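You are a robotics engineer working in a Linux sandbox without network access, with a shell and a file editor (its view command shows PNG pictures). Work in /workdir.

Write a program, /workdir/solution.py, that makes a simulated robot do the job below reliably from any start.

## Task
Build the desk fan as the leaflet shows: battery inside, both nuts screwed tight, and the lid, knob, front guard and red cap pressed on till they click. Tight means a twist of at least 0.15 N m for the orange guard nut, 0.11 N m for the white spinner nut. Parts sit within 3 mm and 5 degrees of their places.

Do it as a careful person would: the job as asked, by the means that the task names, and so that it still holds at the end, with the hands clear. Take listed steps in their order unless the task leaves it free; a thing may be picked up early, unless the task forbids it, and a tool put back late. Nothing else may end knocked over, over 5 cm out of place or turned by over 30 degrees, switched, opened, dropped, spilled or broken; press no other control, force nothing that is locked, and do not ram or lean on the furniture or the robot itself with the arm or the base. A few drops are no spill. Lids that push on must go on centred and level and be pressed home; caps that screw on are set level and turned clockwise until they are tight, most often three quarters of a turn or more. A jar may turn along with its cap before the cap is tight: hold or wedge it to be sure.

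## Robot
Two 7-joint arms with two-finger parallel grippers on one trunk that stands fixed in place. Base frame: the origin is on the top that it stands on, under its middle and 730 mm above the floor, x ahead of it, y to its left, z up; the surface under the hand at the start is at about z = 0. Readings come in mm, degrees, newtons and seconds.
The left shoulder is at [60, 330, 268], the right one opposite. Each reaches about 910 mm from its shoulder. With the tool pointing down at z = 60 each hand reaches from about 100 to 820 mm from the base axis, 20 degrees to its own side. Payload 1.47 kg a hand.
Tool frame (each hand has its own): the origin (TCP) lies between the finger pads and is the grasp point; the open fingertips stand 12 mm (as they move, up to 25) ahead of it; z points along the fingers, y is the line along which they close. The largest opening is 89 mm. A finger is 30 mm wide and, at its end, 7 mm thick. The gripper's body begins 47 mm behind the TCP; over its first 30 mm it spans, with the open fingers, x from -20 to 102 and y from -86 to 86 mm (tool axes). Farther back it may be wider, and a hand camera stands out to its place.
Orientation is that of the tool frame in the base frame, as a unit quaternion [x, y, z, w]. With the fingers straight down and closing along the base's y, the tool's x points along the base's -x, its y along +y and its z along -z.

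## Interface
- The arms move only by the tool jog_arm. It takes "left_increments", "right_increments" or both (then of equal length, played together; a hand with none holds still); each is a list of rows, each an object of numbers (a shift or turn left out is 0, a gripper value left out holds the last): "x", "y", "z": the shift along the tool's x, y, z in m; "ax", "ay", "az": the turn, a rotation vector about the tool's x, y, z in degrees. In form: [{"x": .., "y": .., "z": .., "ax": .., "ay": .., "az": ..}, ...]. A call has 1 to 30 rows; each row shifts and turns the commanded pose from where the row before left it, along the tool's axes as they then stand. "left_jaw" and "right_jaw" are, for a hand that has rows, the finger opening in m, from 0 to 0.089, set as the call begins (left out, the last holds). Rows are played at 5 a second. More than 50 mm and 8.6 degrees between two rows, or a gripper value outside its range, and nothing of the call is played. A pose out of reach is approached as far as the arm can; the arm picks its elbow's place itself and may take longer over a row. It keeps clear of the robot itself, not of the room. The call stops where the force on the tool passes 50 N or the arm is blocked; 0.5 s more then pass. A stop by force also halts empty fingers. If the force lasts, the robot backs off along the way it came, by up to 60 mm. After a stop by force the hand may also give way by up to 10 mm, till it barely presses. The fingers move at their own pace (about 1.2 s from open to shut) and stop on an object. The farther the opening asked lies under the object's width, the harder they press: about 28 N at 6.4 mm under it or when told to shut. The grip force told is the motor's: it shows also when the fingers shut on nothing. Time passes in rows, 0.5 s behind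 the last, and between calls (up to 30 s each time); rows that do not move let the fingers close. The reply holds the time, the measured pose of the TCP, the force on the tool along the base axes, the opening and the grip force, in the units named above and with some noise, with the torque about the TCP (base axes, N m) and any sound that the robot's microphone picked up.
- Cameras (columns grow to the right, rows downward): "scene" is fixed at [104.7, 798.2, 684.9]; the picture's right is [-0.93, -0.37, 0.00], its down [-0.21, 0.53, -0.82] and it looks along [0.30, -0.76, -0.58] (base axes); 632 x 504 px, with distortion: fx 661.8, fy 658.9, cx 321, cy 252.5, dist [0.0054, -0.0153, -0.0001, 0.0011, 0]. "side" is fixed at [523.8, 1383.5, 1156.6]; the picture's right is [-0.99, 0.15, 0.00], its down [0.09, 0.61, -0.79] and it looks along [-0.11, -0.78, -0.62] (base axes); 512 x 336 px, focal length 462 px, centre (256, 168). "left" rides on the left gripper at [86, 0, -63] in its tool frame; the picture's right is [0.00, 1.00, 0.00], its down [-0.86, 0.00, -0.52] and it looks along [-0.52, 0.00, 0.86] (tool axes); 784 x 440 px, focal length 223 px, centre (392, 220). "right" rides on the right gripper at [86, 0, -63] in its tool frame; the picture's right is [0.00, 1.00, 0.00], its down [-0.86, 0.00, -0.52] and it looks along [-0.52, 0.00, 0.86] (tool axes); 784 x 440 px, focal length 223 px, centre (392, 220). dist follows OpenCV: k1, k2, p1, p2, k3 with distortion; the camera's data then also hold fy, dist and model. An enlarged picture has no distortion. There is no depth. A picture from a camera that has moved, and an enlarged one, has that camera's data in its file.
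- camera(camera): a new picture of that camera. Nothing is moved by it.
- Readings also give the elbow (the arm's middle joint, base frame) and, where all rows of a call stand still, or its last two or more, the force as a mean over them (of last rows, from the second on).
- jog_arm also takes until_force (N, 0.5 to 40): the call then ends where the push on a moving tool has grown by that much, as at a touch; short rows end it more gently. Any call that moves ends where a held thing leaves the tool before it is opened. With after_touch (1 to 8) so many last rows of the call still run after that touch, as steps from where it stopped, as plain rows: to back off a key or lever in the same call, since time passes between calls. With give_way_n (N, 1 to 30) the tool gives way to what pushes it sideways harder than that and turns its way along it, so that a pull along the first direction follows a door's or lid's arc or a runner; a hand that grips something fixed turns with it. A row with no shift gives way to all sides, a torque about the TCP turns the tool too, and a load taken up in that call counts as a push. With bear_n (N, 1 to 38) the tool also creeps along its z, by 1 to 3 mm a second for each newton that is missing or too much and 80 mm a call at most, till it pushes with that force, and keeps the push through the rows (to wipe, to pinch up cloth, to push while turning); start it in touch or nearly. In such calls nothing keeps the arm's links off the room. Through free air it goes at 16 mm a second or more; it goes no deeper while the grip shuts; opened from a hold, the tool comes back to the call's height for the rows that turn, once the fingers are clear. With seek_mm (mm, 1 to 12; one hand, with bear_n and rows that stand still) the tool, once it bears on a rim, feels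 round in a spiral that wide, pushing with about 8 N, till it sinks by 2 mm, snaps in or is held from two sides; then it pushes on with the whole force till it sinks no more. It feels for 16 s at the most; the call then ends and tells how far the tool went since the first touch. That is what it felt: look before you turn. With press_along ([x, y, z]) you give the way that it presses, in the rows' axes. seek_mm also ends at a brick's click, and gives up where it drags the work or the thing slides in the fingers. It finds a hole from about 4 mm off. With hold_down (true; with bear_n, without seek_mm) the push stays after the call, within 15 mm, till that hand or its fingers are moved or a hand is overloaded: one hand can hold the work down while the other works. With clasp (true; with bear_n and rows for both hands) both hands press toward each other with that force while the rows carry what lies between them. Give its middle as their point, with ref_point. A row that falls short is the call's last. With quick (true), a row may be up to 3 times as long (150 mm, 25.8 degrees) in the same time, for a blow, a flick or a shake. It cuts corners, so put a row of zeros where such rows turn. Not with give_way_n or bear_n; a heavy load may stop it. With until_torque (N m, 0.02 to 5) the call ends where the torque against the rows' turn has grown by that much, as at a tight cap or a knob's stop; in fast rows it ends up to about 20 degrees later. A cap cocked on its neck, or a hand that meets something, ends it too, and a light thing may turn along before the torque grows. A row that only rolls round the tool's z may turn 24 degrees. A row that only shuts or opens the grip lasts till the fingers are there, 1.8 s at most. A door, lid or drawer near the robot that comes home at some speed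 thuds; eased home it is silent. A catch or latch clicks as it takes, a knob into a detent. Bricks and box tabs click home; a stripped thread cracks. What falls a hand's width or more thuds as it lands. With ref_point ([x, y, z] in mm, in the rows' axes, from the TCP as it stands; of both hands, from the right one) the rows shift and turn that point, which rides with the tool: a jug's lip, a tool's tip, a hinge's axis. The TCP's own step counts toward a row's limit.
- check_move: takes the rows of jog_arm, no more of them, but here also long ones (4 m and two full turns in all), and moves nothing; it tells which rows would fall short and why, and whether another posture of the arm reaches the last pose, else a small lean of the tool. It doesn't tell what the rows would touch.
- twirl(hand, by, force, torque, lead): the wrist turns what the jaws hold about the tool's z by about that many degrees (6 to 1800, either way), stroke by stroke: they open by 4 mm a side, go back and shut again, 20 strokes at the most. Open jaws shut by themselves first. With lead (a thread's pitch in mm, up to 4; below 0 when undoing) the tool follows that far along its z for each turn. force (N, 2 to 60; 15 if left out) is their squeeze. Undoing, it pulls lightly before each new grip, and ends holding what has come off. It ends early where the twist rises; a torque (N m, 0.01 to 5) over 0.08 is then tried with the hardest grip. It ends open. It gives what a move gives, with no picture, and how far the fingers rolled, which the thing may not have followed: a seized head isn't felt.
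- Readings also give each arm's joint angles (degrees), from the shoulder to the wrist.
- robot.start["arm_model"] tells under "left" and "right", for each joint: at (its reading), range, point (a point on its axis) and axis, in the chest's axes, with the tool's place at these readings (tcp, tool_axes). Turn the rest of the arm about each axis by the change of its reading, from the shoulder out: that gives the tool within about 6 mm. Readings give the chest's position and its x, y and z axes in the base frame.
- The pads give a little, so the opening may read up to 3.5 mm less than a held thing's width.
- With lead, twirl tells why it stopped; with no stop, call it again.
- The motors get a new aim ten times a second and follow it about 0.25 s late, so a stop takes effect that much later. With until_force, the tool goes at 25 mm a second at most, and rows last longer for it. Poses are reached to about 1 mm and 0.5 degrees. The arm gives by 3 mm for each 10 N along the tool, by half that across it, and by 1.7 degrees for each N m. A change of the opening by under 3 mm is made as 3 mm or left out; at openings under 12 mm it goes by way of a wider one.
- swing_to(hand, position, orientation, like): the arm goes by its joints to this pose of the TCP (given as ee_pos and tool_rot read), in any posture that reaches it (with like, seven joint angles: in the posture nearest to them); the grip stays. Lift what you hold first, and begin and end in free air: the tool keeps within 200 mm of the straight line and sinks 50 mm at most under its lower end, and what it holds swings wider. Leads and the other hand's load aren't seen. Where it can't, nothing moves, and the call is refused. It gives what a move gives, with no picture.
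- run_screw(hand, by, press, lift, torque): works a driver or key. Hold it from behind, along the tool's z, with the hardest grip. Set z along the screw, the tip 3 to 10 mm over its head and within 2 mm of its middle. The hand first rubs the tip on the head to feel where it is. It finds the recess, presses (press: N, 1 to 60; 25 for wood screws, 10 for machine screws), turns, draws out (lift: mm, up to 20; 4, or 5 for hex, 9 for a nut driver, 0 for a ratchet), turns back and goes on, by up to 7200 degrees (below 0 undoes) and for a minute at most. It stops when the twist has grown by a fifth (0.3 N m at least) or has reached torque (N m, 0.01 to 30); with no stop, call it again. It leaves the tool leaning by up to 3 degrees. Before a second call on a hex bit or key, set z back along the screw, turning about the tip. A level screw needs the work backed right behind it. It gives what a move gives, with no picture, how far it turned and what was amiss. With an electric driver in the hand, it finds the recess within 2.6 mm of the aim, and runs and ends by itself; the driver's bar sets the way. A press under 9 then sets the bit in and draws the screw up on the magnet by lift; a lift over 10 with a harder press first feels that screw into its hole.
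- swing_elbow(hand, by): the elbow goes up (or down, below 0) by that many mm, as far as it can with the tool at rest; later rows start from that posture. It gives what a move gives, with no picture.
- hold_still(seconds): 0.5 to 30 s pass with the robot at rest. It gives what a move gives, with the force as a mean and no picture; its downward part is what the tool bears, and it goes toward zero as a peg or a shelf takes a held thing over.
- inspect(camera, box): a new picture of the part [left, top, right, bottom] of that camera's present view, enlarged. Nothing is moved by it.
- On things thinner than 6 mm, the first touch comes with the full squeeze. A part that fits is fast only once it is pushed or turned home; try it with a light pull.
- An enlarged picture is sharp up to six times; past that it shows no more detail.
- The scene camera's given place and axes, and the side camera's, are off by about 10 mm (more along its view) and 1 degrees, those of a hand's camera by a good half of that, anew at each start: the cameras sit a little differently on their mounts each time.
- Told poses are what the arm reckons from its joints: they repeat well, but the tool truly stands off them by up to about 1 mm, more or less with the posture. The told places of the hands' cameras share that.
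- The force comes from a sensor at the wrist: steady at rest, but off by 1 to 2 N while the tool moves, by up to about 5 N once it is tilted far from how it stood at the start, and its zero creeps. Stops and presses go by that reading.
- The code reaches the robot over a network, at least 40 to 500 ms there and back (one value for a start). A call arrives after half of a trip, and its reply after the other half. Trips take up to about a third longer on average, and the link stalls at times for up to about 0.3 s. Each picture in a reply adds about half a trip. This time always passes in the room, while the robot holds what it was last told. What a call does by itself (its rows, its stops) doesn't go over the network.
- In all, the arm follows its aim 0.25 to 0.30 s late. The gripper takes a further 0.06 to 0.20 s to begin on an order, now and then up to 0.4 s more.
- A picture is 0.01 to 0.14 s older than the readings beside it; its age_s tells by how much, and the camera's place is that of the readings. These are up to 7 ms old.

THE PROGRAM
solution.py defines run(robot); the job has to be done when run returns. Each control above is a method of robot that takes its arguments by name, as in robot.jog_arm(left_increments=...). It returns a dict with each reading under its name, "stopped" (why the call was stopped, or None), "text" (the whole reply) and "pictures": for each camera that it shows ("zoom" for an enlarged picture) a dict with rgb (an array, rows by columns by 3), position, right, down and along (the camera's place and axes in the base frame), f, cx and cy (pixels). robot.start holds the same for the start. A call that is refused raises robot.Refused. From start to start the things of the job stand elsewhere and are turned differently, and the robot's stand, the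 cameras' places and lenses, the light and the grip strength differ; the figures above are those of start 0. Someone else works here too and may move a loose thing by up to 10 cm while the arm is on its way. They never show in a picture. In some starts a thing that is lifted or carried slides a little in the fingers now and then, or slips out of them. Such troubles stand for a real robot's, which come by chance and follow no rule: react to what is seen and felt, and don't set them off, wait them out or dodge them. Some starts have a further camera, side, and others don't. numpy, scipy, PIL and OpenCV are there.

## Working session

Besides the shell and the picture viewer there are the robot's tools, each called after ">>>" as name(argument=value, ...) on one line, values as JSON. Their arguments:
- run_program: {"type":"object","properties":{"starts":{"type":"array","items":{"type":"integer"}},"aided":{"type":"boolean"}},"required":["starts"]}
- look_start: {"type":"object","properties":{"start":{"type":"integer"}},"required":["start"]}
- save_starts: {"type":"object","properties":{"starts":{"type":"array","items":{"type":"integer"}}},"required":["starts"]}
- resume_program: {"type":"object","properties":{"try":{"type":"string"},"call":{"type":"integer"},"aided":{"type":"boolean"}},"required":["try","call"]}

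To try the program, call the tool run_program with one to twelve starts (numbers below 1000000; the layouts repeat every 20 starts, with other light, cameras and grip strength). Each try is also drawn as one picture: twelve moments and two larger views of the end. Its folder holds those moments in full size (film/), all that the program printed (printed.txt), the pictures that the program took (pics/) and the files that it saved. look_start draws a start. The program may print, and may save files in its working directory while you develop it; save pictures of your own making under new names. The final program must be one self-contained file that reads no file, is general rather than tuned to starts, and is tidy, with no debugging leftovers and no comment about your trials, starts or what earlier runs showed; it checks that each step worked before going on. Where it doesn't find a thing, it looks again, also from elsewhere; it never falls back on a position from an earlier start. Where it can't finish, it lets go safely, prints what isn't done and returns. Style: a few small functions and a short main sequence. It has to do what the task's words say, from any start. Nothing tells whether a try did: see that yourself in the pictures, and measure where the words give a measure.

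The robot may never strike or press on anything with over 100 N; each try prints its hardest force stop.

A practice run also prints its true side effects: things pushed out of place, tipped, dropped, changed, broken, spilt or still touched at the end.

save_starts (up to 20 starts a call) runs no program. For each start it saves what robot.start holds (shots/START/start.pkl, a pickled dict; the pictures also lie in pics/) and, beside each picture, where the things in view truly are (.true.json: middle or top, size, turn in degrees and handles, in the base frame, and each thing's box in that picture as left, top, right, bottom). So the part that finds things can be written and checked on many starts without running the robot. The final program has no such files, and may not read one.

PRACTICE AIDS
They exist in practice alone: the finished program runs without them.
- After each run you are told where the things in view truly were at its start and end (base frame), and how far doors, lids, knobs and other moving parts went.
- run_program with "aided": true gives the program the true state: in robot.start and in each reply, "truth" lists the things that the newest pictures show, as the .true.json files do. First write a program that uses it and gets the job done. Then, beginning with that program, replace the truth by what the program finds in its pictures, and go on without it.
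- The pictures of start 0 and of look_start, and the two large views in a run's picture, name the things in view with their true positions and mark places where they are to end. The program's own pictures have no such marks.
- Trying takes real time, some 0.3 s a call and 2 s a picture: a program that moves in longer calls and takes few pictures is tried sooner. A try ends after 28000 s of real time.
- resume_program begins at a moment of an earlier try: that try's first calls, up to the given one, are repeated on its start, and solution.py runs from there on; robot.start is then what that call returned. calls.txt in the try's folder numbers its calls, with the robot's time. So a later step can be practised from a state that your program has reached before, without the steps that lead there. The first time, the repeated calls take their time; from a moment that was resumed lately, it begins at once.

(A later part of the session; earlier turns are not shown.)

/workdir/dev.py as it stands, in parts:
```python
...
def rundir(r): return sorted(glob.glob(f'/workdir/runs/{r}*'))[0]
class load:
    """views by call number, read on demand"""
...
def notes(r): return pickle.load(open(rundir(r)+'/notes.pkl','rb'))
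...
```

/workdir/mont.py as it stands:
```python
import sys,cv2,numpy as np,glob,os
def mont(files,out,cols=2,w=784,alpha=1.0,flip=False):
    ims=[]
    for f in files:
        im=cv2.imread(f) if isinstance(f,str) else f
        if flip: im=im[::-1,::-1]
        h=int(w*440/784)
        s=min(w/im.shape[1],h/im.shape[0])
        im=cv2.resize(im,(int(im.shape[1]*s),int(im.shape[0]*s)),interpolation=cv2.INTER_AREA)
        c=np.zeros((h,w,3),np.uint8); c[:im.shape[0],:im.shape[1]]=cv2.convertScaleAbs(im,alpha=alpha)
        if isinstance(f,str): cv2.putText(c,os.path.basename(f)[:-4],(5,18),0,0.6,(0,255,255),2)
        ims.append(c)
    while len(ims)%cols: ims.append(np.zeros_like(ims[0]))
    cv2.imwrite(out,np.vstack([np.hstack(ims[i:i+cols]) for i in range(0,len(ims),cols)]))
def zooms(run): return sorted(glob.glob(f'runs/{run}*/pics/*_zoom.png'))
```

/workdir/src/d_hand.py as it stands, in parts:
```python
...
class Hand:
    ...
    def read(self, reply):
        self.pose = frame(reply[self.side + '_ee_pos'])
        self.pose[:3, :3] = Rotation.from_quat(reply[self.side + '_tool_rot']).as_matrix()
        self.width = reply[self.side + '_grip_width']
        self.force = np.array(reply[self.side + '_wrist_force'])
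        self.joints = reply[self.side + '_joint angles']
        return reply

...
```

View /workdir/v/m.png

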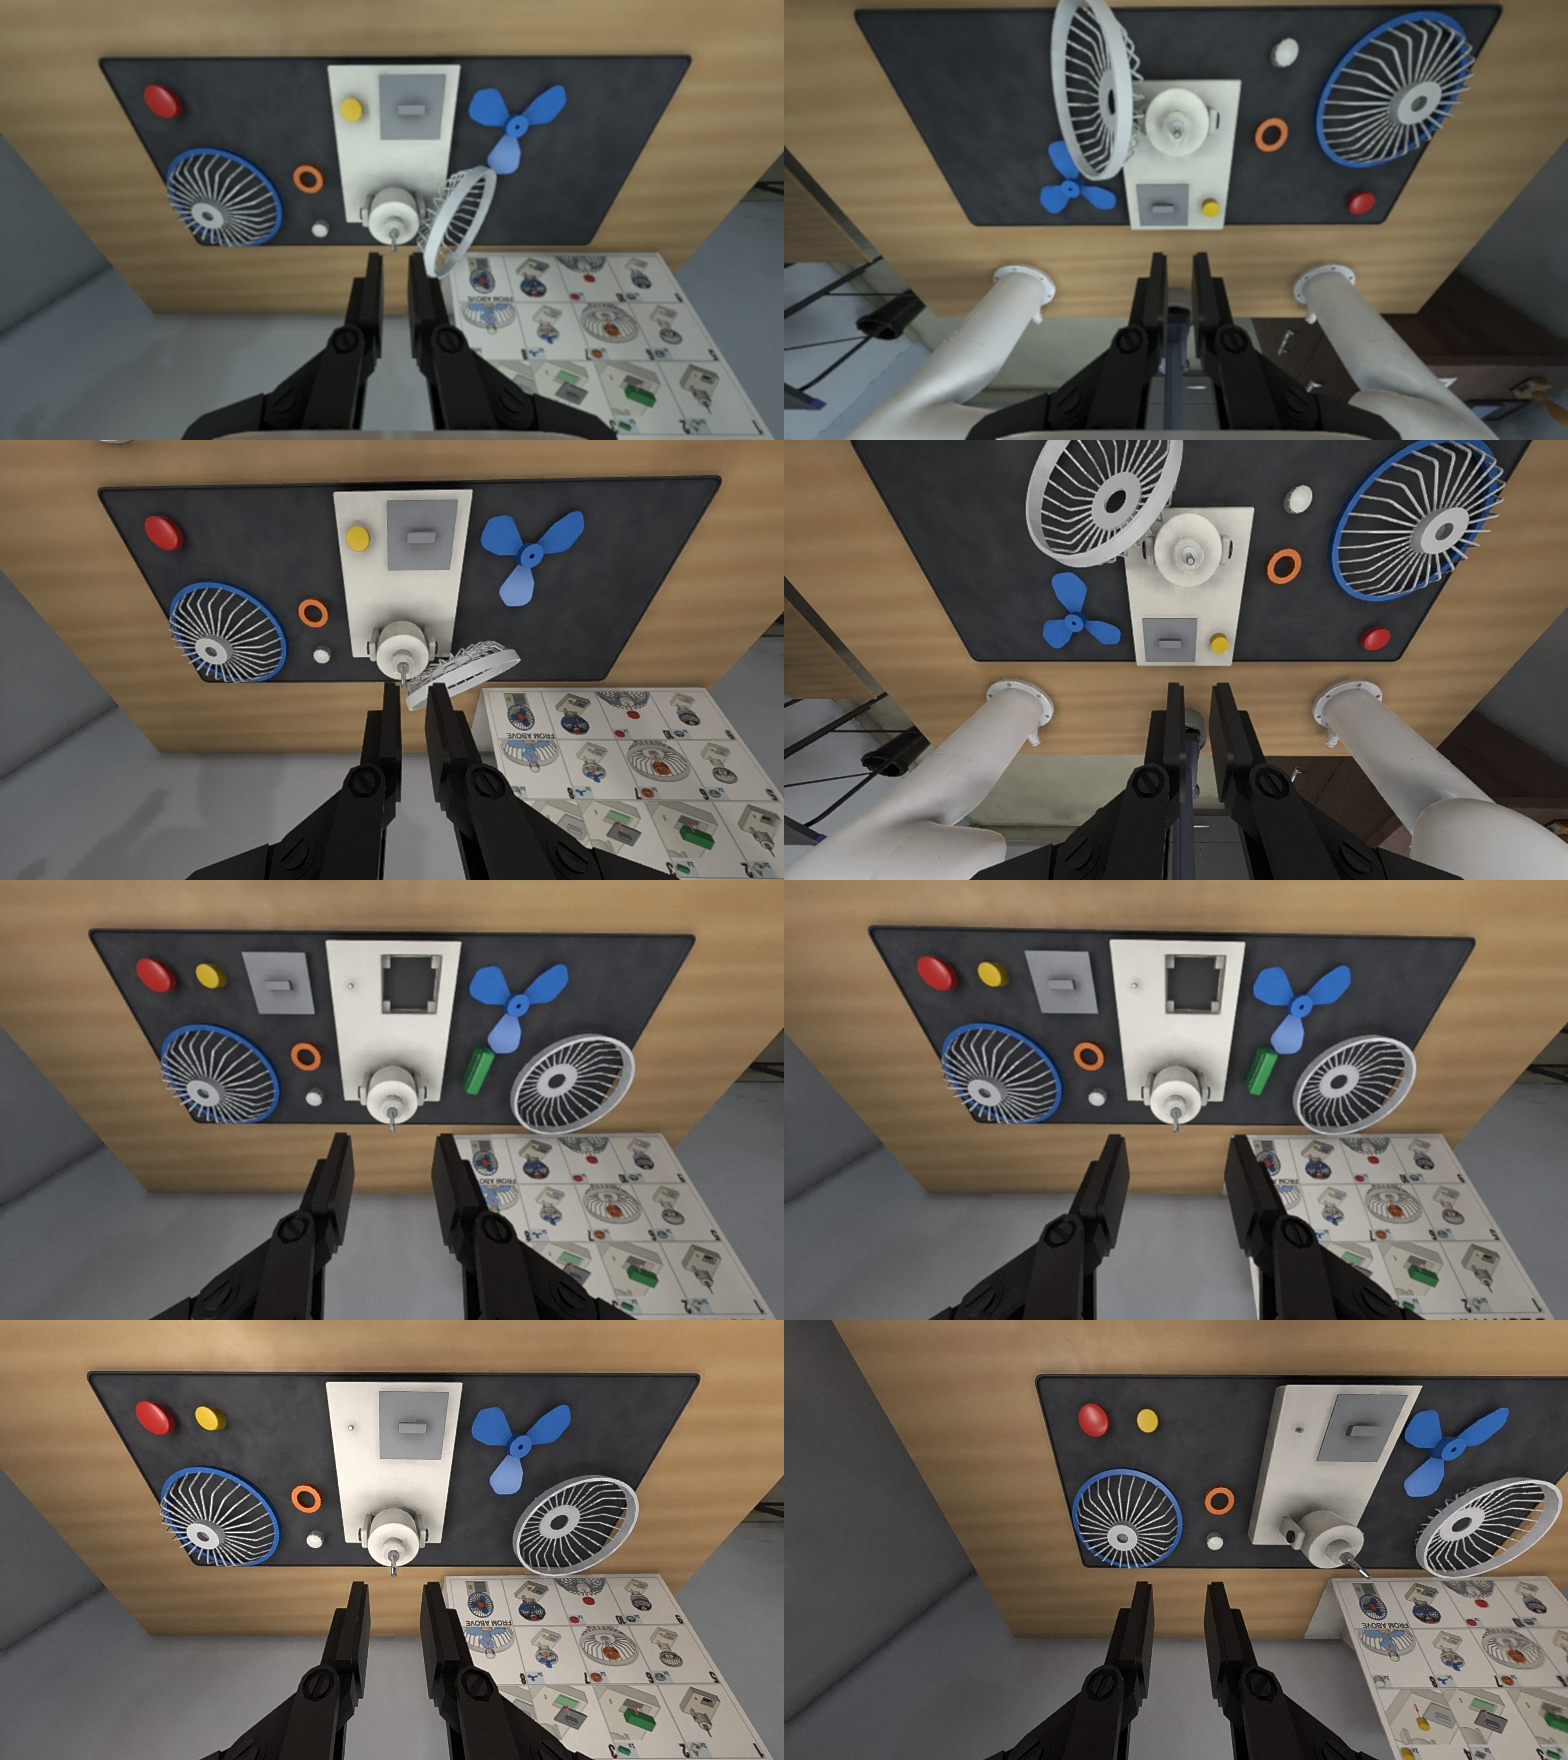

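```bash
cd /workdir; python3 - <<'E'
exec(open('/workdir/dev.py').read())
ims=[]
V=load('030_start20')
for n in [n for n in notes('030_start20') if n['part']=='battery'][:8]: print(n['call'],n['kind'],round(n['q'],2),n['truth']); ims.append(V[n['call']].pic['rgb'][:,:,::-1])
for r in ('024_start20','024_start22'):
    V=load(r)
    ns=[n for n in notes(r) if n['part']=='battery']; print(r,[(n['call'],n['truth'] and n['truth'][2]) for n in ns])
print(open(rundir('024_start20')+'/printed.txt').read()); print(open(rundir('024_start22')+'/printed.txt').read())
mont([ims[i] for i in (0,1,5,6)],'v/m.png',2,w=600)
E
```

```text
44 fit 1.0 ([439.0, 85.0, 14.0], 0.0, 0)
76 fit 1.0 ([439.0, 85.0, 14.0], 0.0, 0)
83 fit 1.0 ([439.0, 85.0, 14.0], 0.0, 0)
86 held 1.0 ([435.0, 85.0, 43.0], 0.0, 0)
93 fit 0.08 ([392.0, 84.0, 23.0], -11.0, 90)
96 fit 0.72 ([392.0, 84.0, 23.0], -11.0, 90)
102 fit 0.77 ([392.0, 84.0, 23.0], -11.0, 90)
107 fit 0.43 ([392.0, 84.0, 23.0], -11.0, 90)
024_start20 [(44, 0), (385, 0), (388, 0), (391, 0), (399, 0), (402, 0), (408, 0), (411, 0), (419, 0), (422, 0), (429, 0), (432, 0)]
024_start22 [(43, 0), (344, 0), (351, 0)]
DROP knob 40 [ 263. -287.   46.] [([267.0, -290.0, 13.0], 0)]
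DROP knob 120 [ 266. -291.  124.] [([274.0, -290.0, 13.0], 0)]
DROP knob 240 [ 273. -290.  243.] [([265.0, -311.0, 13.0], 0)]
DROP knob 240 [ 266. -308.  244.] [([311.0, -329.0, 13.0], 0)]
DROP knob 240 [ 308. -329.  244.] [([319.0, -392.0, 13.0], 180)]
DROP spinner nut 40 [ 448. -185.   44.] [([461.0, -230.0, 15.0], 180)]
FAIL red cap the red cap has moved
DROP guard nut 40 [ 372. -185.   44.] [([372.0, -182.0, 11.0], 0)]
DROP guard nut 120 [ 371. -182.  124.] [([377.0, -182.0, 11.0], 0)]
DROP guard nut 240 [ 375. -182.  244.] [([364.0, -180.0, 11.0], 0)]
DROP guard nut 240 [ 362. -181.  244.] [([367.0, -171.0, 11.0], 0)]
DROP guard nut 240 [ 366. -171.  245.] [([369.0, -169.0, 11.0], 0)]
DROP lid 40 [ 272. -203.   44.] [([267.0, -208.0, 14.0], 0)]
DROP lid 120 [ 266. -209.  124.] [([266.0, -203.0, 14.0], 0)]
DROP lid 240 [ 265. -204.  244.] [([266.0, -203.0, 14.0], 0)]
DROP lid 240 [ 264. -204.  244.] [([274.0, -198.0, 14.0], 0)]
DROP lid 240 [ 272. -199.  244.] [([280.0, -212.0, 14.0], 0)]
DROP battery 40 [435.  85.  44.] [([434.0, 85.0, 14.0], 0)]
DROP battery 120 [431.  86. 124.] [([430.0, 83.0, 14.0], 0)]
DROP battery 240 [430.  84. 244.] [([429.0, 57.0, 14.0], 180)]
DROP blade 40 [296. 120.  44.] [([286.0, 108.0, 15.0], 0)]
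DROP blade 120 [293. 117. 124.] [([284.0, 109.0, 15.0], 0)]
DROP blade 240 [291. 118. 244.] [([281.0, 111.0, 15.0], 0)]
DROP blade 240 [289. 121. 243.] [([289.0, 110.0, 15.0], 0)]
DROP blade 240 [298. 117. 244.] [([283.0, 111.0, 15.0], 0)]

DROP knob 40 [ 264. -288.   43.] [([262.0, -289.0, 13.0], 0)]
DROP knob 120 [ 262. -284.  124.] [([278.0, -283.0, 17.0], 89)]
DROP spinner nut 40 [ 448. -185.   44.] [([446.0, -185.0, 15.0], 0)]
DROP spinner nut 120 [ 447. -185.  124.] [([439.0, -174.0, 15.0], 0)]
DROP spinner nut 240 [ 437. -173.  244.] [([335.0, -154.0, 15.0], 180)]
DROP red cap 40 [ 266. -365.   45.] [([267.0, -365.0, 13.0], 0)]
DROP red cap 120 [ 267. -365.  124.] [([271.0, -367.0, 13.0], 0)]
DROP red cap 240 [ 270. -367.  244.] [([270.0, -364.0, 13.0], 0)]
DROP red cap 240 [ 270. -364.  244.] [([172.0, -454.0, 9.0], 180)]
FAIL guard nut the fingers met something beside the guard nut
DROP lid 40 [ 273. -204.   44.] [([273.0, -203.0, 14.0], 0)]
DROP lid 120 [ 273. -204.  124.] [([272.0, -201.0, 14.0], 0)]
DROP lid 240 [ 271. -201.  244.] [([265.0, -204.0, 14.0], 0)]
DROP lid 240 [ 265. -203.  244.] [([266.0, -201.0, 14.0], 0)]
DROP lid 240 [ 265. -201.  244.] [([264.0, -201.0, 14.0], 0)]
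FAIL battery the battery is not where it was expected
DROP blade 40 [294. 118.  44.] [([287.0, 109.0, 15.0], 0)]
DROP blade 120 [294. 118. 124.] [([287.0, 118.0, 15.0], 0)]
DROP blade 240 [294. 126. 244.] [([280.0, 125.0, 15.0], 0)]
DROP blade 240 [287. 133. 244.] [([285.0, 112.0, 15.0], 0)]
DROP blade 240 [293. 121. 244.] [([284.0, 121.0, 15.0], 0)]
```

View /workdir/v/m.png

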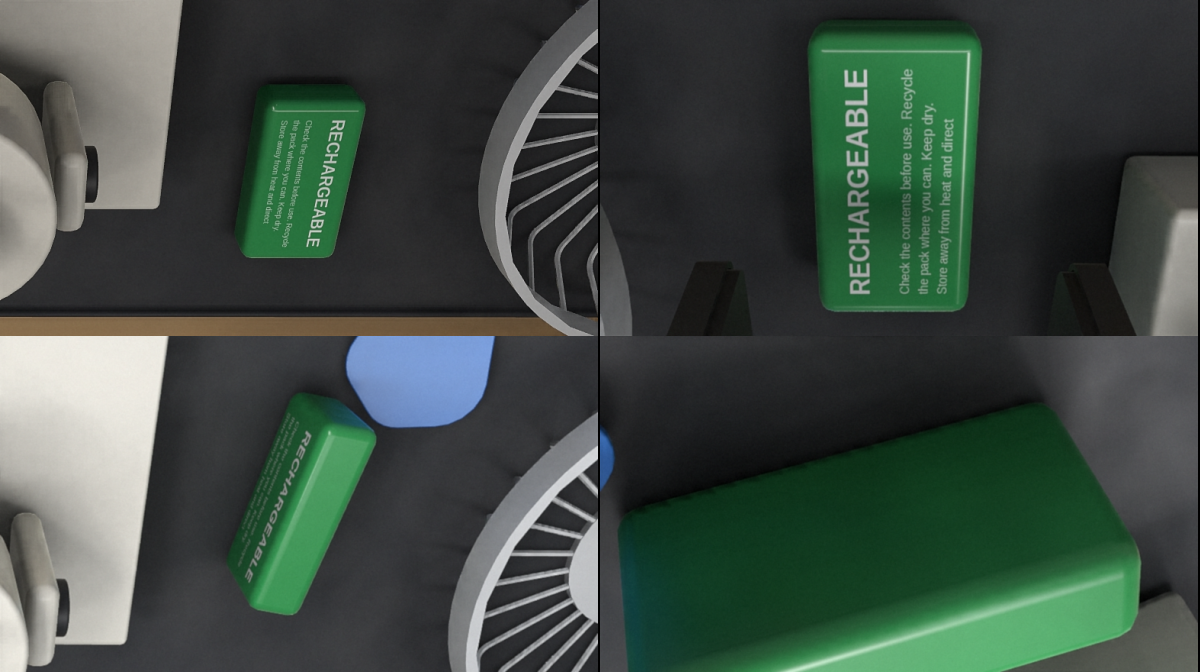

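```bash
cd /workdir && wc -l src/*.py && cat src/a_geom.py src/b_parts.py
```

```text
   86 src/a_geom.py
   79 src/b_parts.py
  136 src/c_vision.py
  189 src/d_hand.py
   50 src/e_exp.py
   15 src/e_exp2.py
  387 src/e_work.py
   26 src/f_drop.py
   12 src/f_look.py
   15 src/f_right.py
   17 src/f_try.py
  402 src/tmp.py
   31 src/y_inject.py
  112 src/z_debug.py
 1557 total
from contextlib import suppress
from dataclasses import dataclass, replace

import cv2
import numpy as np
from scipy.optimize import least_squares
from scipy.spatial.transform import Rotation

TRAY_Z = 4.
inv = np.linalg.inv
norm = np.linalg.norm


# ---------------------------------------------------------------- geometry

def frame(xyz=(0, 0, 0), yaw=0., tilt=(0, 0)):
    T = np.eye(4)
    turn = Rotation.from_rotvec([*tilt, 0], degrees=True) * Rotation.from_euler('z', yaw, degrees=True)
    T[:3] = np.c_[turn.as_matrix(), xyz]
    return T


def apply(T, points):
    return np.asarray(points, float) @ T[:3, :3].T + T[:3, 3]


def yaw_of(T):
    return np.degrees(np.arctan2(T[1, 0] - T[0, 1], T[0, 0] + T[1, 1]))


def tilt_of(T):
    return np.degrees(np.arccos(np.clip(T[2, 2], -1, 1)))


def upright(T):
    return frame(T[:3, 3], yaw_of(T))


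def wrap(angle, period=360.):
    return (angle + period / 2) % period - period / 2


# An edge is a row of samples: place, tangent, the normals of the two faces that meet there, and a vector as long as its rounding.
# It shows where just one of them faces the camera: as the outline of a 'top' or an 'underside', as a mark seen from 'above'
# or 'below', or as the 'foot' of a wall.

def edge(xy, along, z, kind, rounding):
    along, up = np.c_[along, np.zeros(len(xy))], np.tile([0., 0., 1.], (len(xy), 1))
    out = np.cross(along, up)
    face, side = {'top': (up, out), 'underside': (-up, out), 'above': (up, 0), 'below': (-up, 0), 'foot': (out - .15 * up, 0)}[kind]
    place = np.c_[xy, z * up[:, 2]] - rounding * (out + face)
    return np.stack(np.broadcast_arrays(place, along, face, side, rounding * out), 1)


def ring(r, z, kind='above', rounding=0., at=(0, 0), n=60):
    a = np.arange(n) * 2 * np.pi / n
    return edge(at + r * np.c_[np.cos(a), np.sin(a)], np.c_[-np.sin(a), np.cos(a)], z, kind, rounding)


def rect(x, y, z, kind='above', rounding=0., at=(0, 0), n=20, trim=.12):
    corners = np.array([[-x, -y], [x, -y], [x, y], [-x, y]]) / 2 + at
    runs = np.roll(corners, -1, 0) - corners
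    xy = (corners[:, None] + np.linspace(trim, 1 - trim, n)[:, None] * runs[:, None]).reshape(-1, 2)
    return edge(xy, np.repeat(runs / norm(runs, axis=1, keepdims=True), n, 0), z, kind, rounding)


def flanks(r, low, high):
    """The two straight outlines of a cylinder: its axis, rounded by its radius."""
    return np.array([[(0, 0, z), (0, 0, way), (0, 0, 0), (0, 0, 0), (r, 0, 0)] for z in np.arange(low, high, 1.5) for way in (1, -1)])


def disc(r):
    return lambda x, y: np.hypot(x, y) < r


def band(inner, outer):
    return lambda x, y: abs(np.hypot(x, y) - (inner + outer) / 2) < (outer - inner) / 2


def slab(length, width, at=(0, 0)):
    return lambda x, y: (abs(x - at[0]) < length / 2) & (abs(y - at[1]) < width / 2)


def vanes(x, y):
    r, a = np.hypot(x, y), np.radians(wrap(np.degrees(np.arctan2(y, x)), 120))
    return (r < 14) | (r * abs(np.sin(a)) < np.interp(r * np.cos(a), [12, 45, 62, 71, 72], [7, 22, 20, 9, -1]))


# ---------------------------------------------------------------- the kit
# Lengths are in mm. Each part has its origin in the middle of its underside.

@dataclass(frozen=True, eq=False)
class Part:
    name: str
    colour: str
    shape: object       # its plan
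    level: float        # the height at which the plan is seen
    radius: float
    height: float
    edges: list
    period: int = 0     # the turn after which it looks the same, 0 if it is round
    bulk: list = ()     # further outlines that the hand has to keep clear of
    width: float = 0    # what the fingers span,
    tips: float = 0     # how high their tips stand,
    offset: float = 0   # how far from the middle,
    turn: float = 0     # how they are turned,
    slack: float = 8    # and how far they may open at the seat
    seat: tuple = (0, 0, 0, 0)  # x, y, z and turn on the base
    onto: object = None  # what it is aimed at
    entry: float = 0    # how far over the seat it may first touch,
    rest: float = 0     # how far over it it lies before it is pressed or screwed home,
    lowest: float = -3  # and how low the hand goes in feeling for it
    clicks: bool = False
    torque: float = 0
    quarters: list = ()  # if it has fallen over: the height of its middle before and after each quarter turn that stands it up


def postures(part, *marks):
    """A round part upside down, upright and on its side. The marks are edges that only show once it has fallen over."""
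    def tipped(by, shift, **changes):
        turn = frame(tilt=(0, by))[:3, :3]
        return replace(part, edges=[edge @ turn.T + np.pad([shift], ((0, 4), (0, 0))) for edge in (*part.edges, *marks)], **changes)
    r, half = part.width / 2, part.height / 2
    return [tipped(180, (0, 0, part.height), tips=4, quarters=[(half, r), (r, half)]), part,
            tipped(-90, (half, 0, r), tips=r - 7, quarters=[(r, half)], height=2 * r, period=360)]


BAY, PIN, SHAFT = (-61.6, 21.9), (-61.4, -52.), (67.7, 0.)
BODY = [rect(215.3, 156.1, 33.4, 'top', 1, n=40), rect(215, 155.9, 3.6, 'foot', n=40),
        ring(32.2, 105.6, 'top', 1.8, SHAFT), ring(7, 128, at=SHAFT, n=20)]

BASE = Part('base', 'pale', lambda x, y: slab(215, 156)(x, y) & ~slab(62, 68, BAY)(x, y), 33, 133, 162,
            BODY + [rect(66.1, 72, 31.3, 'underside', at=BAY)], period=360,
            bulk=[rect(215, 156, 33.4, n=40, trim=0), ring(3, 162, at=SHAFT, n=4)])
SHUT_BASE = replace(BASE, shape=slab(215, 156),
                    edges=BODY + [rect(73.9, 79.3, 38.2, 'top', 1.4, BAY), rect(73.9, 79.3, 34.4, 'underside', 1.4, BAY)])
BATTERY = Part('battery', 'green', slab(70, 37), 14, 40, 19,
               [rect(70.3, 37.2, 19, 'top', 4.6), rect(70.3, 37.2, 0, 'underside', 4.6)], period=180, bulk=[rect(70, 37, 19, trim=0)],
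               width=37, tips=12, slack=4, seat=(*BAY, 9.5, 90), onto=BASE, entry=25, rest=2.5, lowest=2.5)
SUNK_BATTERY = replace(BATTERY, edges=BATTERY.edges[:1])
ENDWISE_BATTERY = replace(BATTERY, width=70, tips=8, turn=90, slack=8)
LID = Part('lid', 'pale', slab(80, 74), 8, 55, 19,
           [rect(79.3, 73.9, 8.7, 'top', 1.4), rect(79.3, 73.9, 4.9, 'underside', 1.4), rect(33.4, 11.8, 19, 'top', 1.8, n=8)], period=180,
           bulk=[rect(79, 74, 8.7, trim=0)], width=12, tips=10.5, seat=(*BAY, 29.5, 90), onto=BASE, entry=5, rest=3, clicks=True)
KNOB = Part('knob', 'yellow', disc(14), 12, 14, 17, [ring(13.55, 17.4, 'top', 2.7), ring(13.55, 0, 'underside')],
            width=27, tips=5, seat=(*PIN, 34.5, 0), onto=SHUT_BASE, entry=11, rest=2, clicks=True)
REAR_GUARD = Part('rear guard', 'pale', band(80, 87), 38, 87, 40,
                  [ring(86.2, 40, n=120), ring(82.2, 40, n=120), ring(32, 3), ring(14.3, 3)],
                  width=4, tips=31, offset=84, seat=(*SHAFT, 105.4, 0), onto=SHUT_BASE, entry=19)
GUARD_RIM = replace(REAR_GUARD, edges=REAR_GUARD.edges[:2])
GUARD_NUT = Part('guard nut', 'orange', band(14, 22), 12, 22, 14, [ring(22, 14.2), ring(14.2, 14.2), ring(22, .3, 'underside')],
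                 width=44, tips=4, seat=(*SHAFT, 108.2, 0), onto=REAR_GUARD, entry=16, rest=6, torque=.22)
BLADE = Part('blade', 'blue', vanes, 11, 72, 22, [ring(14, 22), ring(3.3, 22, n=24), ring(14, 0, 'underside', n=24)], period=120,
             bulk=[ring(70, 18), ring(45, 20)], width=28, tips=15.5, seat=(*SHAFT, 128, -90), onto=GUARD_NUT, entry=34)
SPINNER = Part('spinner nut', 'pale', disc(12), 17, 13, 21, [ring(13.1, 18.5, 'top', 2.7), ring(13.1, .5, 'underside')],
               width=26, tips=4, seat=(*SHAFT, 150, 0), onto=BLADE, entry=12, rest=6, torque=.16)
FRONT_GUARD = Part('front guard', 'blue', band(82, 90), 10, 90, 57,
                   [ring(22, 57), ring(8.45, 57, n=30), ring(90, 12, n=120), ring(82.4, 12, n=120)], bulk=[ring(80, 40), ring(52, 52)],
                   width=44, tips=47.5, seat=(*SHAFT, 138, 0), onto=GUARD_RIM, entry=8, rest=2, clicks=True)
CAP = Part('red cap', 'red', disc(19), 13, 19, 18, [ring(19, 16.6, 'top', 2.1), ring(19.1, 7.1, 'underside')],
           width=38, tips=9, seat=(*SHAFT, 188, 0), onto=FRONT_GUARD, entry=7, rest=2, clicks=True)
PARTS = [BATTERY, LID, KNOB, REAR_GUARD, GUARD_NUT, BLADE, SPINNER, FRONT_GUARD, CAP]
POSTURES = {KNOB: postures(KNOB, ring(3.5, 0, 'below', n=40), flanks(13.55, 1, 15)),
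            SPINNER: postures(SPINNER, ring(3.3, 0, 'below', n=40), flanks(13.1, 2, 16)),
            CAP: postures(CAP, ring(6.5, 0, 'below', n=40), ring(19.1, 7.1, 'below'), flanks(19, 8, 15))}
```

```bash
cd /workdir && cat src/c_vision.py
```

```text
# ---------------------------------------------------------------- seeing

HUES = {'red': (2, 11, .5), 'orange': (21, 7, .5), 'yellow': (47, 8, .6), 'green': (137, 30, .33), 'blue': (216, 14, .35)}


class View:
    """A picture together with the pose of the camera that took it."""

    def __init__(self, picture, camera):
        self.camera, self.f = camera, picture['f']
        self.centre = np.array([picture['cx'], picture['cy']]) - .5
        self.rgb = cv2.GaussianBlur(picture['rgb'].astype(np.float32), (0, 0), 1.)
        self.size = np.array(self.rgb.shape[1::-1])
        self.hidden = np.zeros(self.rgb.shape[:2], np.uint8)

    def project(self, points, nudge=np.eye(4)):
        """Pixels of the points, and how many pixels a millimetre spans there."""
        q = apply(inv(self.camera @ nudge), points)
        scale = self.f / np.maximum(q[..., 2], 1)
        return q[..., :2] * scale[..., None] + self.centre, scale

    def hide(self, points):
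        """Edges are not looked for where a thing with these corners stands."""
        cv2.fillConvexPoly(self.hidden, cv2.convexHull(np.clip(self.project(points)[0], -9999, 9999).astype(np.int32)), 1)

    def sample(self, uv):
        return cv2.remap(self.rgb, uv.astype(np.float32), None, cv2.INTER_LINEAR)


def hsv(rgb):
    return cv2.split(cv2.cvtColor(rgb / 255, cv2.COLOR_RGB2HSV))


def tint(rgb, colour):
    """The saturation of those pixels that have a colour's hue."""
    (hue, saturation, value), (middle, spread, _) = hsv(rgb), HUES[colour]
    return saturation * (abs(wrap(hue - middle)) < spread) * (value > .1)


def colour_map(rgb, colour):
    """How well each pixel fits a colour, from 0 to 1; 'pale' is any grey brighter than the tray."""
    if colour in HUES:
        return (tint(rgb, colour) > HUES[colour][2]).astype(np.float32)
    _, saturation, value = hsv(rgb)
    grey = (saturation < .3) & (value > .06)
    tray = np.percentile(value[grey], 15) if grey.any() else 1
    return (grey * np.clip((value / tray - 1.4) / .6, 0, 1)).astype(np.float32)


def spot(view, part, middle, half, z=TRAY_Z, count=3):
    """Rough poses of a part that stands at height z, found by its shape in a top view; the best first."""
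    step, margin = (3., 30.) if part.radius > 100 else (2., 12.)
    k = int((part.radius + margin) / step)
    xs, ys = (m + np.arange(-int(h / step) - k, int(h / step) + k + 1) * step for m, h in zip(middle, np.broadcast_to(half, 2)))
    x, y = np.meshgrid(xs, ys)
    seen = colour_map(view.sample(view.project(np.dstack([x, y, x * 0 + z + part.level]))[0]), part.colour)
    grid = np.dstack([*np.meshgrid(*[np.arange(-k, k + 1) * step] * 2), np.zeros((2 * k + 1,) * 2)])
    yaws, scores = np.arange(0, part.period or 1, 4), []
    for yaw in yaws:
        inside = part.shape(*apply(frame(yaw=-yaw), grid).transpose(2, 0, 1)[:2])
        away = cv2.distanceTransform((~inside).astype(np.uint8), cv2.DIST_L2, 3) * step
        around = (away > 2) & (away < margin)
        scores.append(cv2.filter2D(seen, -1, inside / inside.sum() - around / around.sum())[k:-k, k:-k])
    best, turn, x, y = np.max(scores, 0), np.argmax(scores, 0), x[k:-k, k:-k], y[k:-k, k:-k]
    found = []
    while len(found) < count and best.max() > .35:
        i = np.unravel_index(best.argmax(), best.shape)
        found.append(frame([x[i], y[i], z], yaws[turn[i]]))
        best[np.hypot(x - x[i], y - y[i]) < part.radius] = 0
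    return found


def trace(view, part, pose, reach, nudge):
    """Search across each visible edge sample for the picture's edge: samples, pixels, normals, found."""
    points, tangents, faces, sides, rounding = np.concatenate(part.edges).transpose(1, 0, 2)
    to_camera = (inv(pose) @ view.camera @ nudge)[:3, 3] - points
    tangents = np.where((np.cross(tangents, to_camera) * sides).sum(1, keepdims=True) < 0, -tangents, tangents)
    bulge = np.cross(tangents, to_camera)
    points = points + bulge * (norm(rounding, axis=1) / norm(bulge, axis=1))[:, None]
    uv, scale = view.project(apply(pose, points), nudge)
    shown = ((to_camera * faces).sum(1) >= 0) != ((to_camera * sides).sum(1) > 0)
    shown &= (abs(uv - view.size / 2) < view.size / 2 - 5).all(1)
    shown[shown] = view.hidden[tuple(uv[shown].astype(int).T[::-1])] == 0
    points, uv = points[shown], uv[shown]
    if len(points) < 8:
        return points[:0], uv[:0], uv[:0], np.zeros(0, bool)
    along = view.project(apply(pose, points + .1 * tangents[shown]), nudge)[0] - uv
    along /= norm(along, axis=1, keepdims=True)
    across = along[:, ::-1] * [1, -1]
    span = np.clip(reach * np.median(scale[shown]), 2.5, 100)
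    s = np.arange(-np.ceil(span) - 4, np.ceil(span) + 4.1, .5)
    profile = sum(view.sample((uv + k * along)[:, None] + s[:, None] * across[:, None]) for k in (-3, -1.5, 0, 1.5, 3)) / 5
    slope, s = norm(profile[:, 8:-6] - profile[:, 6:-8], axis=2), s[8:-8]
    before, here, after = slope[:, :-2], slope[:, 1:-1], slope[:, 2:]
    merit = (here >= before) * (here >= after) * (here > 2.5) * np.sqrt(here) * np.exp(-(s / span) ** 2)
    if part.colour in HUES:
        own = tint(profile, part.colour)
        fading, outline = own[:, 16:] - own[:, :-16], np.c_[sides, rounding][shown].any(1, keepdims=True)
        merit *= np.where(outline, np.maximum(fading - .05, 0), .25 + abs(fading))
    at = np.arange(len(uv)), merit.argmax(1)
    offset = s[at[1]] + .25 * (before - after)[at] / np.minimum((before + after - 2 * here)[at], -1e-6)
    return points, uv + offset[:, None] * across, across, merit[at] > 0


def fit(views, part, pose, slack, reach=4., axes=None, camera_slack=(0,) * 6):
    """Adjust a pose, and if asked the camera's mount, till the part's edges lie on those in the pictures.

    The slacks tell how far x, y, z (mm) and the turns about them (degrees) may be off, in the part's or the given axes.
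    Returns the pose, the share of the edges that matched, and the mount's correction.
    """
    slack = np.r_[slack[:5], part.period and slack[5], camera_slack].astype(float)
    free, change, axes = slack > 0, np.zeros(12), pose if axes is None else axes
    within = inv(axes) @ pose

    def poses(x):
        change[free] = x
        return axes @ frame(change[:3], change[5], change[3:5]) @ within, frame(change[6:9], change[11], change[9:11])

    def misses(x):
        moved, nudge = poses(x)
        out = []
        for view, (points, target, across, found) in zip(views, traces):
            uv, scale = view.project(apply(moved, points[found]), nudge)
            out.append(((uv - target[found]) * across[found]).sum(1) / scale)
        return np.concatenate(out)

    x = change[free]
    for span in np.geomspace(reach, .7, 3 + int(np.sqrt(3 * reach))):
        moved, nudge = poses(x)
        traces = [trace(view, part, moved, span, nudge) for view in views]
        soft = max(span / 4, .2)
        x = least_squares(lambda x: np.r_[misses(x), x / slack[free] * soft], x, loss='cauchy', f_scale=soft, max_nfev=8).x
    matched = (abs(misses(x)) < .5).sum() / max(sum(len(t[0]) for t in traces), 30)
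    return poses(x)[0], matched, poses(x)[1]
```

```bash
cd /workdir && cat src/d_hand.py
```

```text
# ---------------------------------------------------------------- moving

FINGERS_DOWN = np.diag([-1., 1., -1., 1.])
SHOULDER = np.array([60., 330.])
TRAVEL_Z = 270.
STILL = [{'z': 0.}]


class Setback(Exception):
    """A step went wrong; it may be tried again."""


def tool(xyz, yaw):
    """Fingers down; at yaw 0 they close along y and the camera is on the robot's side."""
    return frame(xyz, yaw) @ FINGERS_DOWN


def raised(pose, by):
    return frame((0, 0, by)) @ pose


def backed(pose, by):
    return pose @ frame((0, 0, -by))


def fingertip(opening):
    """How far the fingertips stand ahead of the TCP: they swing on 55 mm links."""
    return np.sqrt(55 ** 2 - (opening / 2 - 9) ** 2) - 30


def pinch(part, tips, lean):
    """The tool with its fingertips at a place, spanning a part along y and leaning about that line."""
    return backed(tool(tips, 0) @ frame(tilt=(0, lean)), fingertip(part.width))


def clearance(pose, opening, points):
    """How far the points stay from a hand that comes to a pose along its z."""
    tips, half = fingertip(opening), opening / 2
    # Fingertips, fingers, links, body, the box on its back, and the camera: x from, x to, half width, z of the front.
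    boxes = np.array([(-16, 16, half + 7, tips), (-16, 16, half + 14, tips - 8), (-14, 14, half + 25, -12),
                      (-8, 8, 58 + opening / 3, -30), (-38, 38, 52, -44), (-56, 0, 17, -76), (0, 110, 15, -60)])
    x, y, z = apply(inv(pose), points).T[:, :, None]
    outside = np.array([np.maximum(boxes[:, 0] - x, x - boxes[:, 1]), abs(y) - boxes[:, 2], 4 * (z - boxes[:, 3])])
    return (norm(np.maximum(outside, 0), axis=0) + np.minimum(outside.max(0), 0)).min()


def camera_of(picture):
    return np.r_[np.c_[picture['right'], picture['down'], picture['along'], picture['position']], [[0, 0, 0, 1]]]


class Hand:
    def __init__(self, robot, side):
        self.robot, self.side, self.sign = robot, side, 1 if side == 'left' else -1
        self.shoulder, self.clicks = SHOULDER * (1, self.sign), 0
        self.read(robot.start)
        self.lens = robot.start['pictures'][side]
        self.mount = self.told_mount = inv(self.pose) @ camera_of(self.lens)

    def call(self, control, **arguments):
        try:
            reply = getattr(self.robot, control)(**arguments)
        except self.robot.Refused as why:
            raise Setback(f'{control} was refused: {why}')
        self.clicks += 'snap' in reply['text'].partition('heard:')[2]
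        return reply

    def read(self, reply):
        self.pose = frame(reply[self.side + '_ee_pos'])
        self.pose[:3, :3] = Rotation.from_quat(reply[self.side + '_tool_rot']).as_matrix()
        self.width = reply[self.side + '_grip_width']
        self.force = np.array(reply[self.side + '_wrist_force'])
        self.joints = reply[self.side + '_joint angles']
        return reply

    @property
    def xyz(self):
        return self.pose[:3, 3].copy()

    def heading(self, pose):
        return np.degrees(np.arctan2(*(pose[:2, 3] - self.shoulder)[::-1]))

    def wrist(self, pose):
        """How far the wrist is turned from the middle of its range, which ends with the camera facing the shoulder."""
        return wrap(yaw_of(pose @ FINGERS_DOWN) - self.heading(pose) - 180)

    def strain(self, pose):
        """How awkward a pose is: the wrist near the end of its range, the arm folded or stretched, the tool leaning."""
        wrist, reach = abs(self.wrist(pose)), norm(backed(pose, 247)[:2, 3] - self.shoulder)
        return max(wrist - 110, 0) / 2 + wrist / 100 + max(215 - reach, reach - 620, 0) / 2 + tilt_of(pose @ FINGERS_DOWN) / 3

    def jog(self, rows, jaw=None, **options):
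        if jaw is not None:
            options[self.side + '_jaw'] = float(np.clip(jaw, 0, 89)) / 1000
        return self.read(self.call('jog_arm', **{self.side + '_increments': rows}, **options))

    def move(self, goal, step=45., jaw=None, settle=2, **options):
        """Go straight to a pose, turning the way round that the wrist allows. True if a touch ended it."""
        wrist, joint = self.wrist(self.pose), self.sign * self.joints[6]
        if abs(wrist) > 100:
            wrist = joint + wrap(wrist - joint)
        turn = self.wrist(goal) - wrist + self.heading(goal) - self.heading(self.pose)
        lean = Rotation.from_matrix((frame(yaw=-turn) @ goal @ inv(self.pose))[:3, :3]).as_rotvec(degrees=True)
        shift = goal[:3, 3] - self.xyz
        n = int(np.ceil(max(norm(shift) / step, (abs(turn) + norm(lean)) / 8.3, 1)))
        share = np.cumsum(np.r_[0, .4, np.ones(n - 1), .4, .2]) / n
        start = Rotation.from_matrix(self.pose[:3, :3])
        path = [Rotation.from_euler('z', turn * s, degrees=True) * Rotation.from_rotvec(lean * s, degrees=True) * start for s in share]
        steps = [(*a.inv().apply(shift * s / 1000), *(a.inv() * b).as_rotvec(degrees=True))
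                 for a, b, s in zip(path, path[1:], np.diff(share))]
        rows = [dict(zip(('x', 'y', 'z', 'ax', 'ay', 'az'), map(float, s))) for s in steps] + STILL * settle
        for first in range(0, len(rows), 30):
            stopped = self.jog(rows[first:first + 30], jaw, **options)['stopped']
            if stopped and 'as much as was asked' in stopped:
                return True
            if stopped:
                raise Setback(stopped)
        if norm(goal[:3, 3] - self.xyz) > 15 and settle:
            raise Setback('the hand fell short of its goal')

    def feel(self, goal):
        """Go slowly, and stop at a touch."""
        return self.move(goal, step=3, until_force=4.5)

    def align(self, goal, point=(0, 0, 0)):
        """The joints move in small jerks: try again till a point that rides with the tool stands right."""
        for _ in range(5):
            if self.move(goal, step=5, until_force=6) or norm((apply(self.pose, point) - apply(goal, point))[:2]) < .35:
                break

    def rise(self):
        if self.xyz[2] < TRAVEL_Z - 5:
            self.move(backed(self.pose, TRAVEL_Z - self.xyz[2]), settle=0)

    def travel(self, goal, jaw=None):
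        """Go up, across and down."""
        self.rise()
        if goal[2, 3] < TRAVEL_Z - 5:
            self.move(backed(goal, TRAVEL_Z - goal[2, 3]), jaw=jaw, settle=0)
        self.move(goal, jaw=jaw)

    def park(self):
        self.travel(tool((320, 420 * self.sign, 290), -90 * self.sign))

    def grip(self, opening):
        self.jog(STILL * 8, opening)

    def holds(self, part):
        return -3.5 < self.width - part.width < 2.5

    def take(self, part):
        self.grip(part.width - 9)
        if not self.holds(part):
            raise Setback(f'the fingers did not close on the {part.name}')

    def lift_elbow(self):
        with suppress(Setback):
            self.read(self.call('swing_elbow', hand=self.side, by=250))

    def press(self):
        """Push on in small steps till something clicks, then take the steps back."""
        clicks, unloaded = self.clicks, self.force[2]
        for steps in range(1, 25):
            if self.jog([{'z': .0005}] * 3 + STILL * 2)['stopped']:
                return
            if self.clicks > clicks or self.force[2] - unloaded > 46:
                break
        self.jog([{'z': -.0005 * steps}] * 3 + STILL * 2)

    def look(self, part=None, pose=None, margin=10.):
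        """A picture of the hand's camera, enlarged round a part if one is given."""
        size = np.array(self.lens['rgb'].shape[1::-1])
        box = np.r_[0, 0, size]
        if part:
            q = apply(inv(self.pose @ self.mount) @ pose, np.concatenate(part.edges)[:, 0])
            scale = self.lens['f'] / np.maximum(q[:, 2:], 1)
            uv = q[:, :2] * scale + [self.lens['cx'], self.lens['cy']]
            low, high = np.clip((uv - margin * scale).min(0), 0, size), np.clip((uv + margin * scale).max(0), 0, size)
            half = max(((high - low) / size).max(), 1 / 6) * size / 2
            middle = np.clip((low + high) / 2, half, size - half)
            box = np.r_[middle - half, middle + half]
        picture = self.call('inspect', camera=self.side, box=[int(round(b)) for b in box])['pictures']['zoom']
        self.pose[:3, :3] = (camera_of(picture) @ inv(self.told_mount))[:3, :3]
        view = View(picture, self.pose @ self.mount)
        for side in (1, -1):
            view.hide(apply(self.pose, [(x, side * (self.width / 2 + y), z) for x in (-16, 16) for y in (-1, 13)
                                        for z in (-40, fingertip(self.width) + 1)]))
        return view
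```

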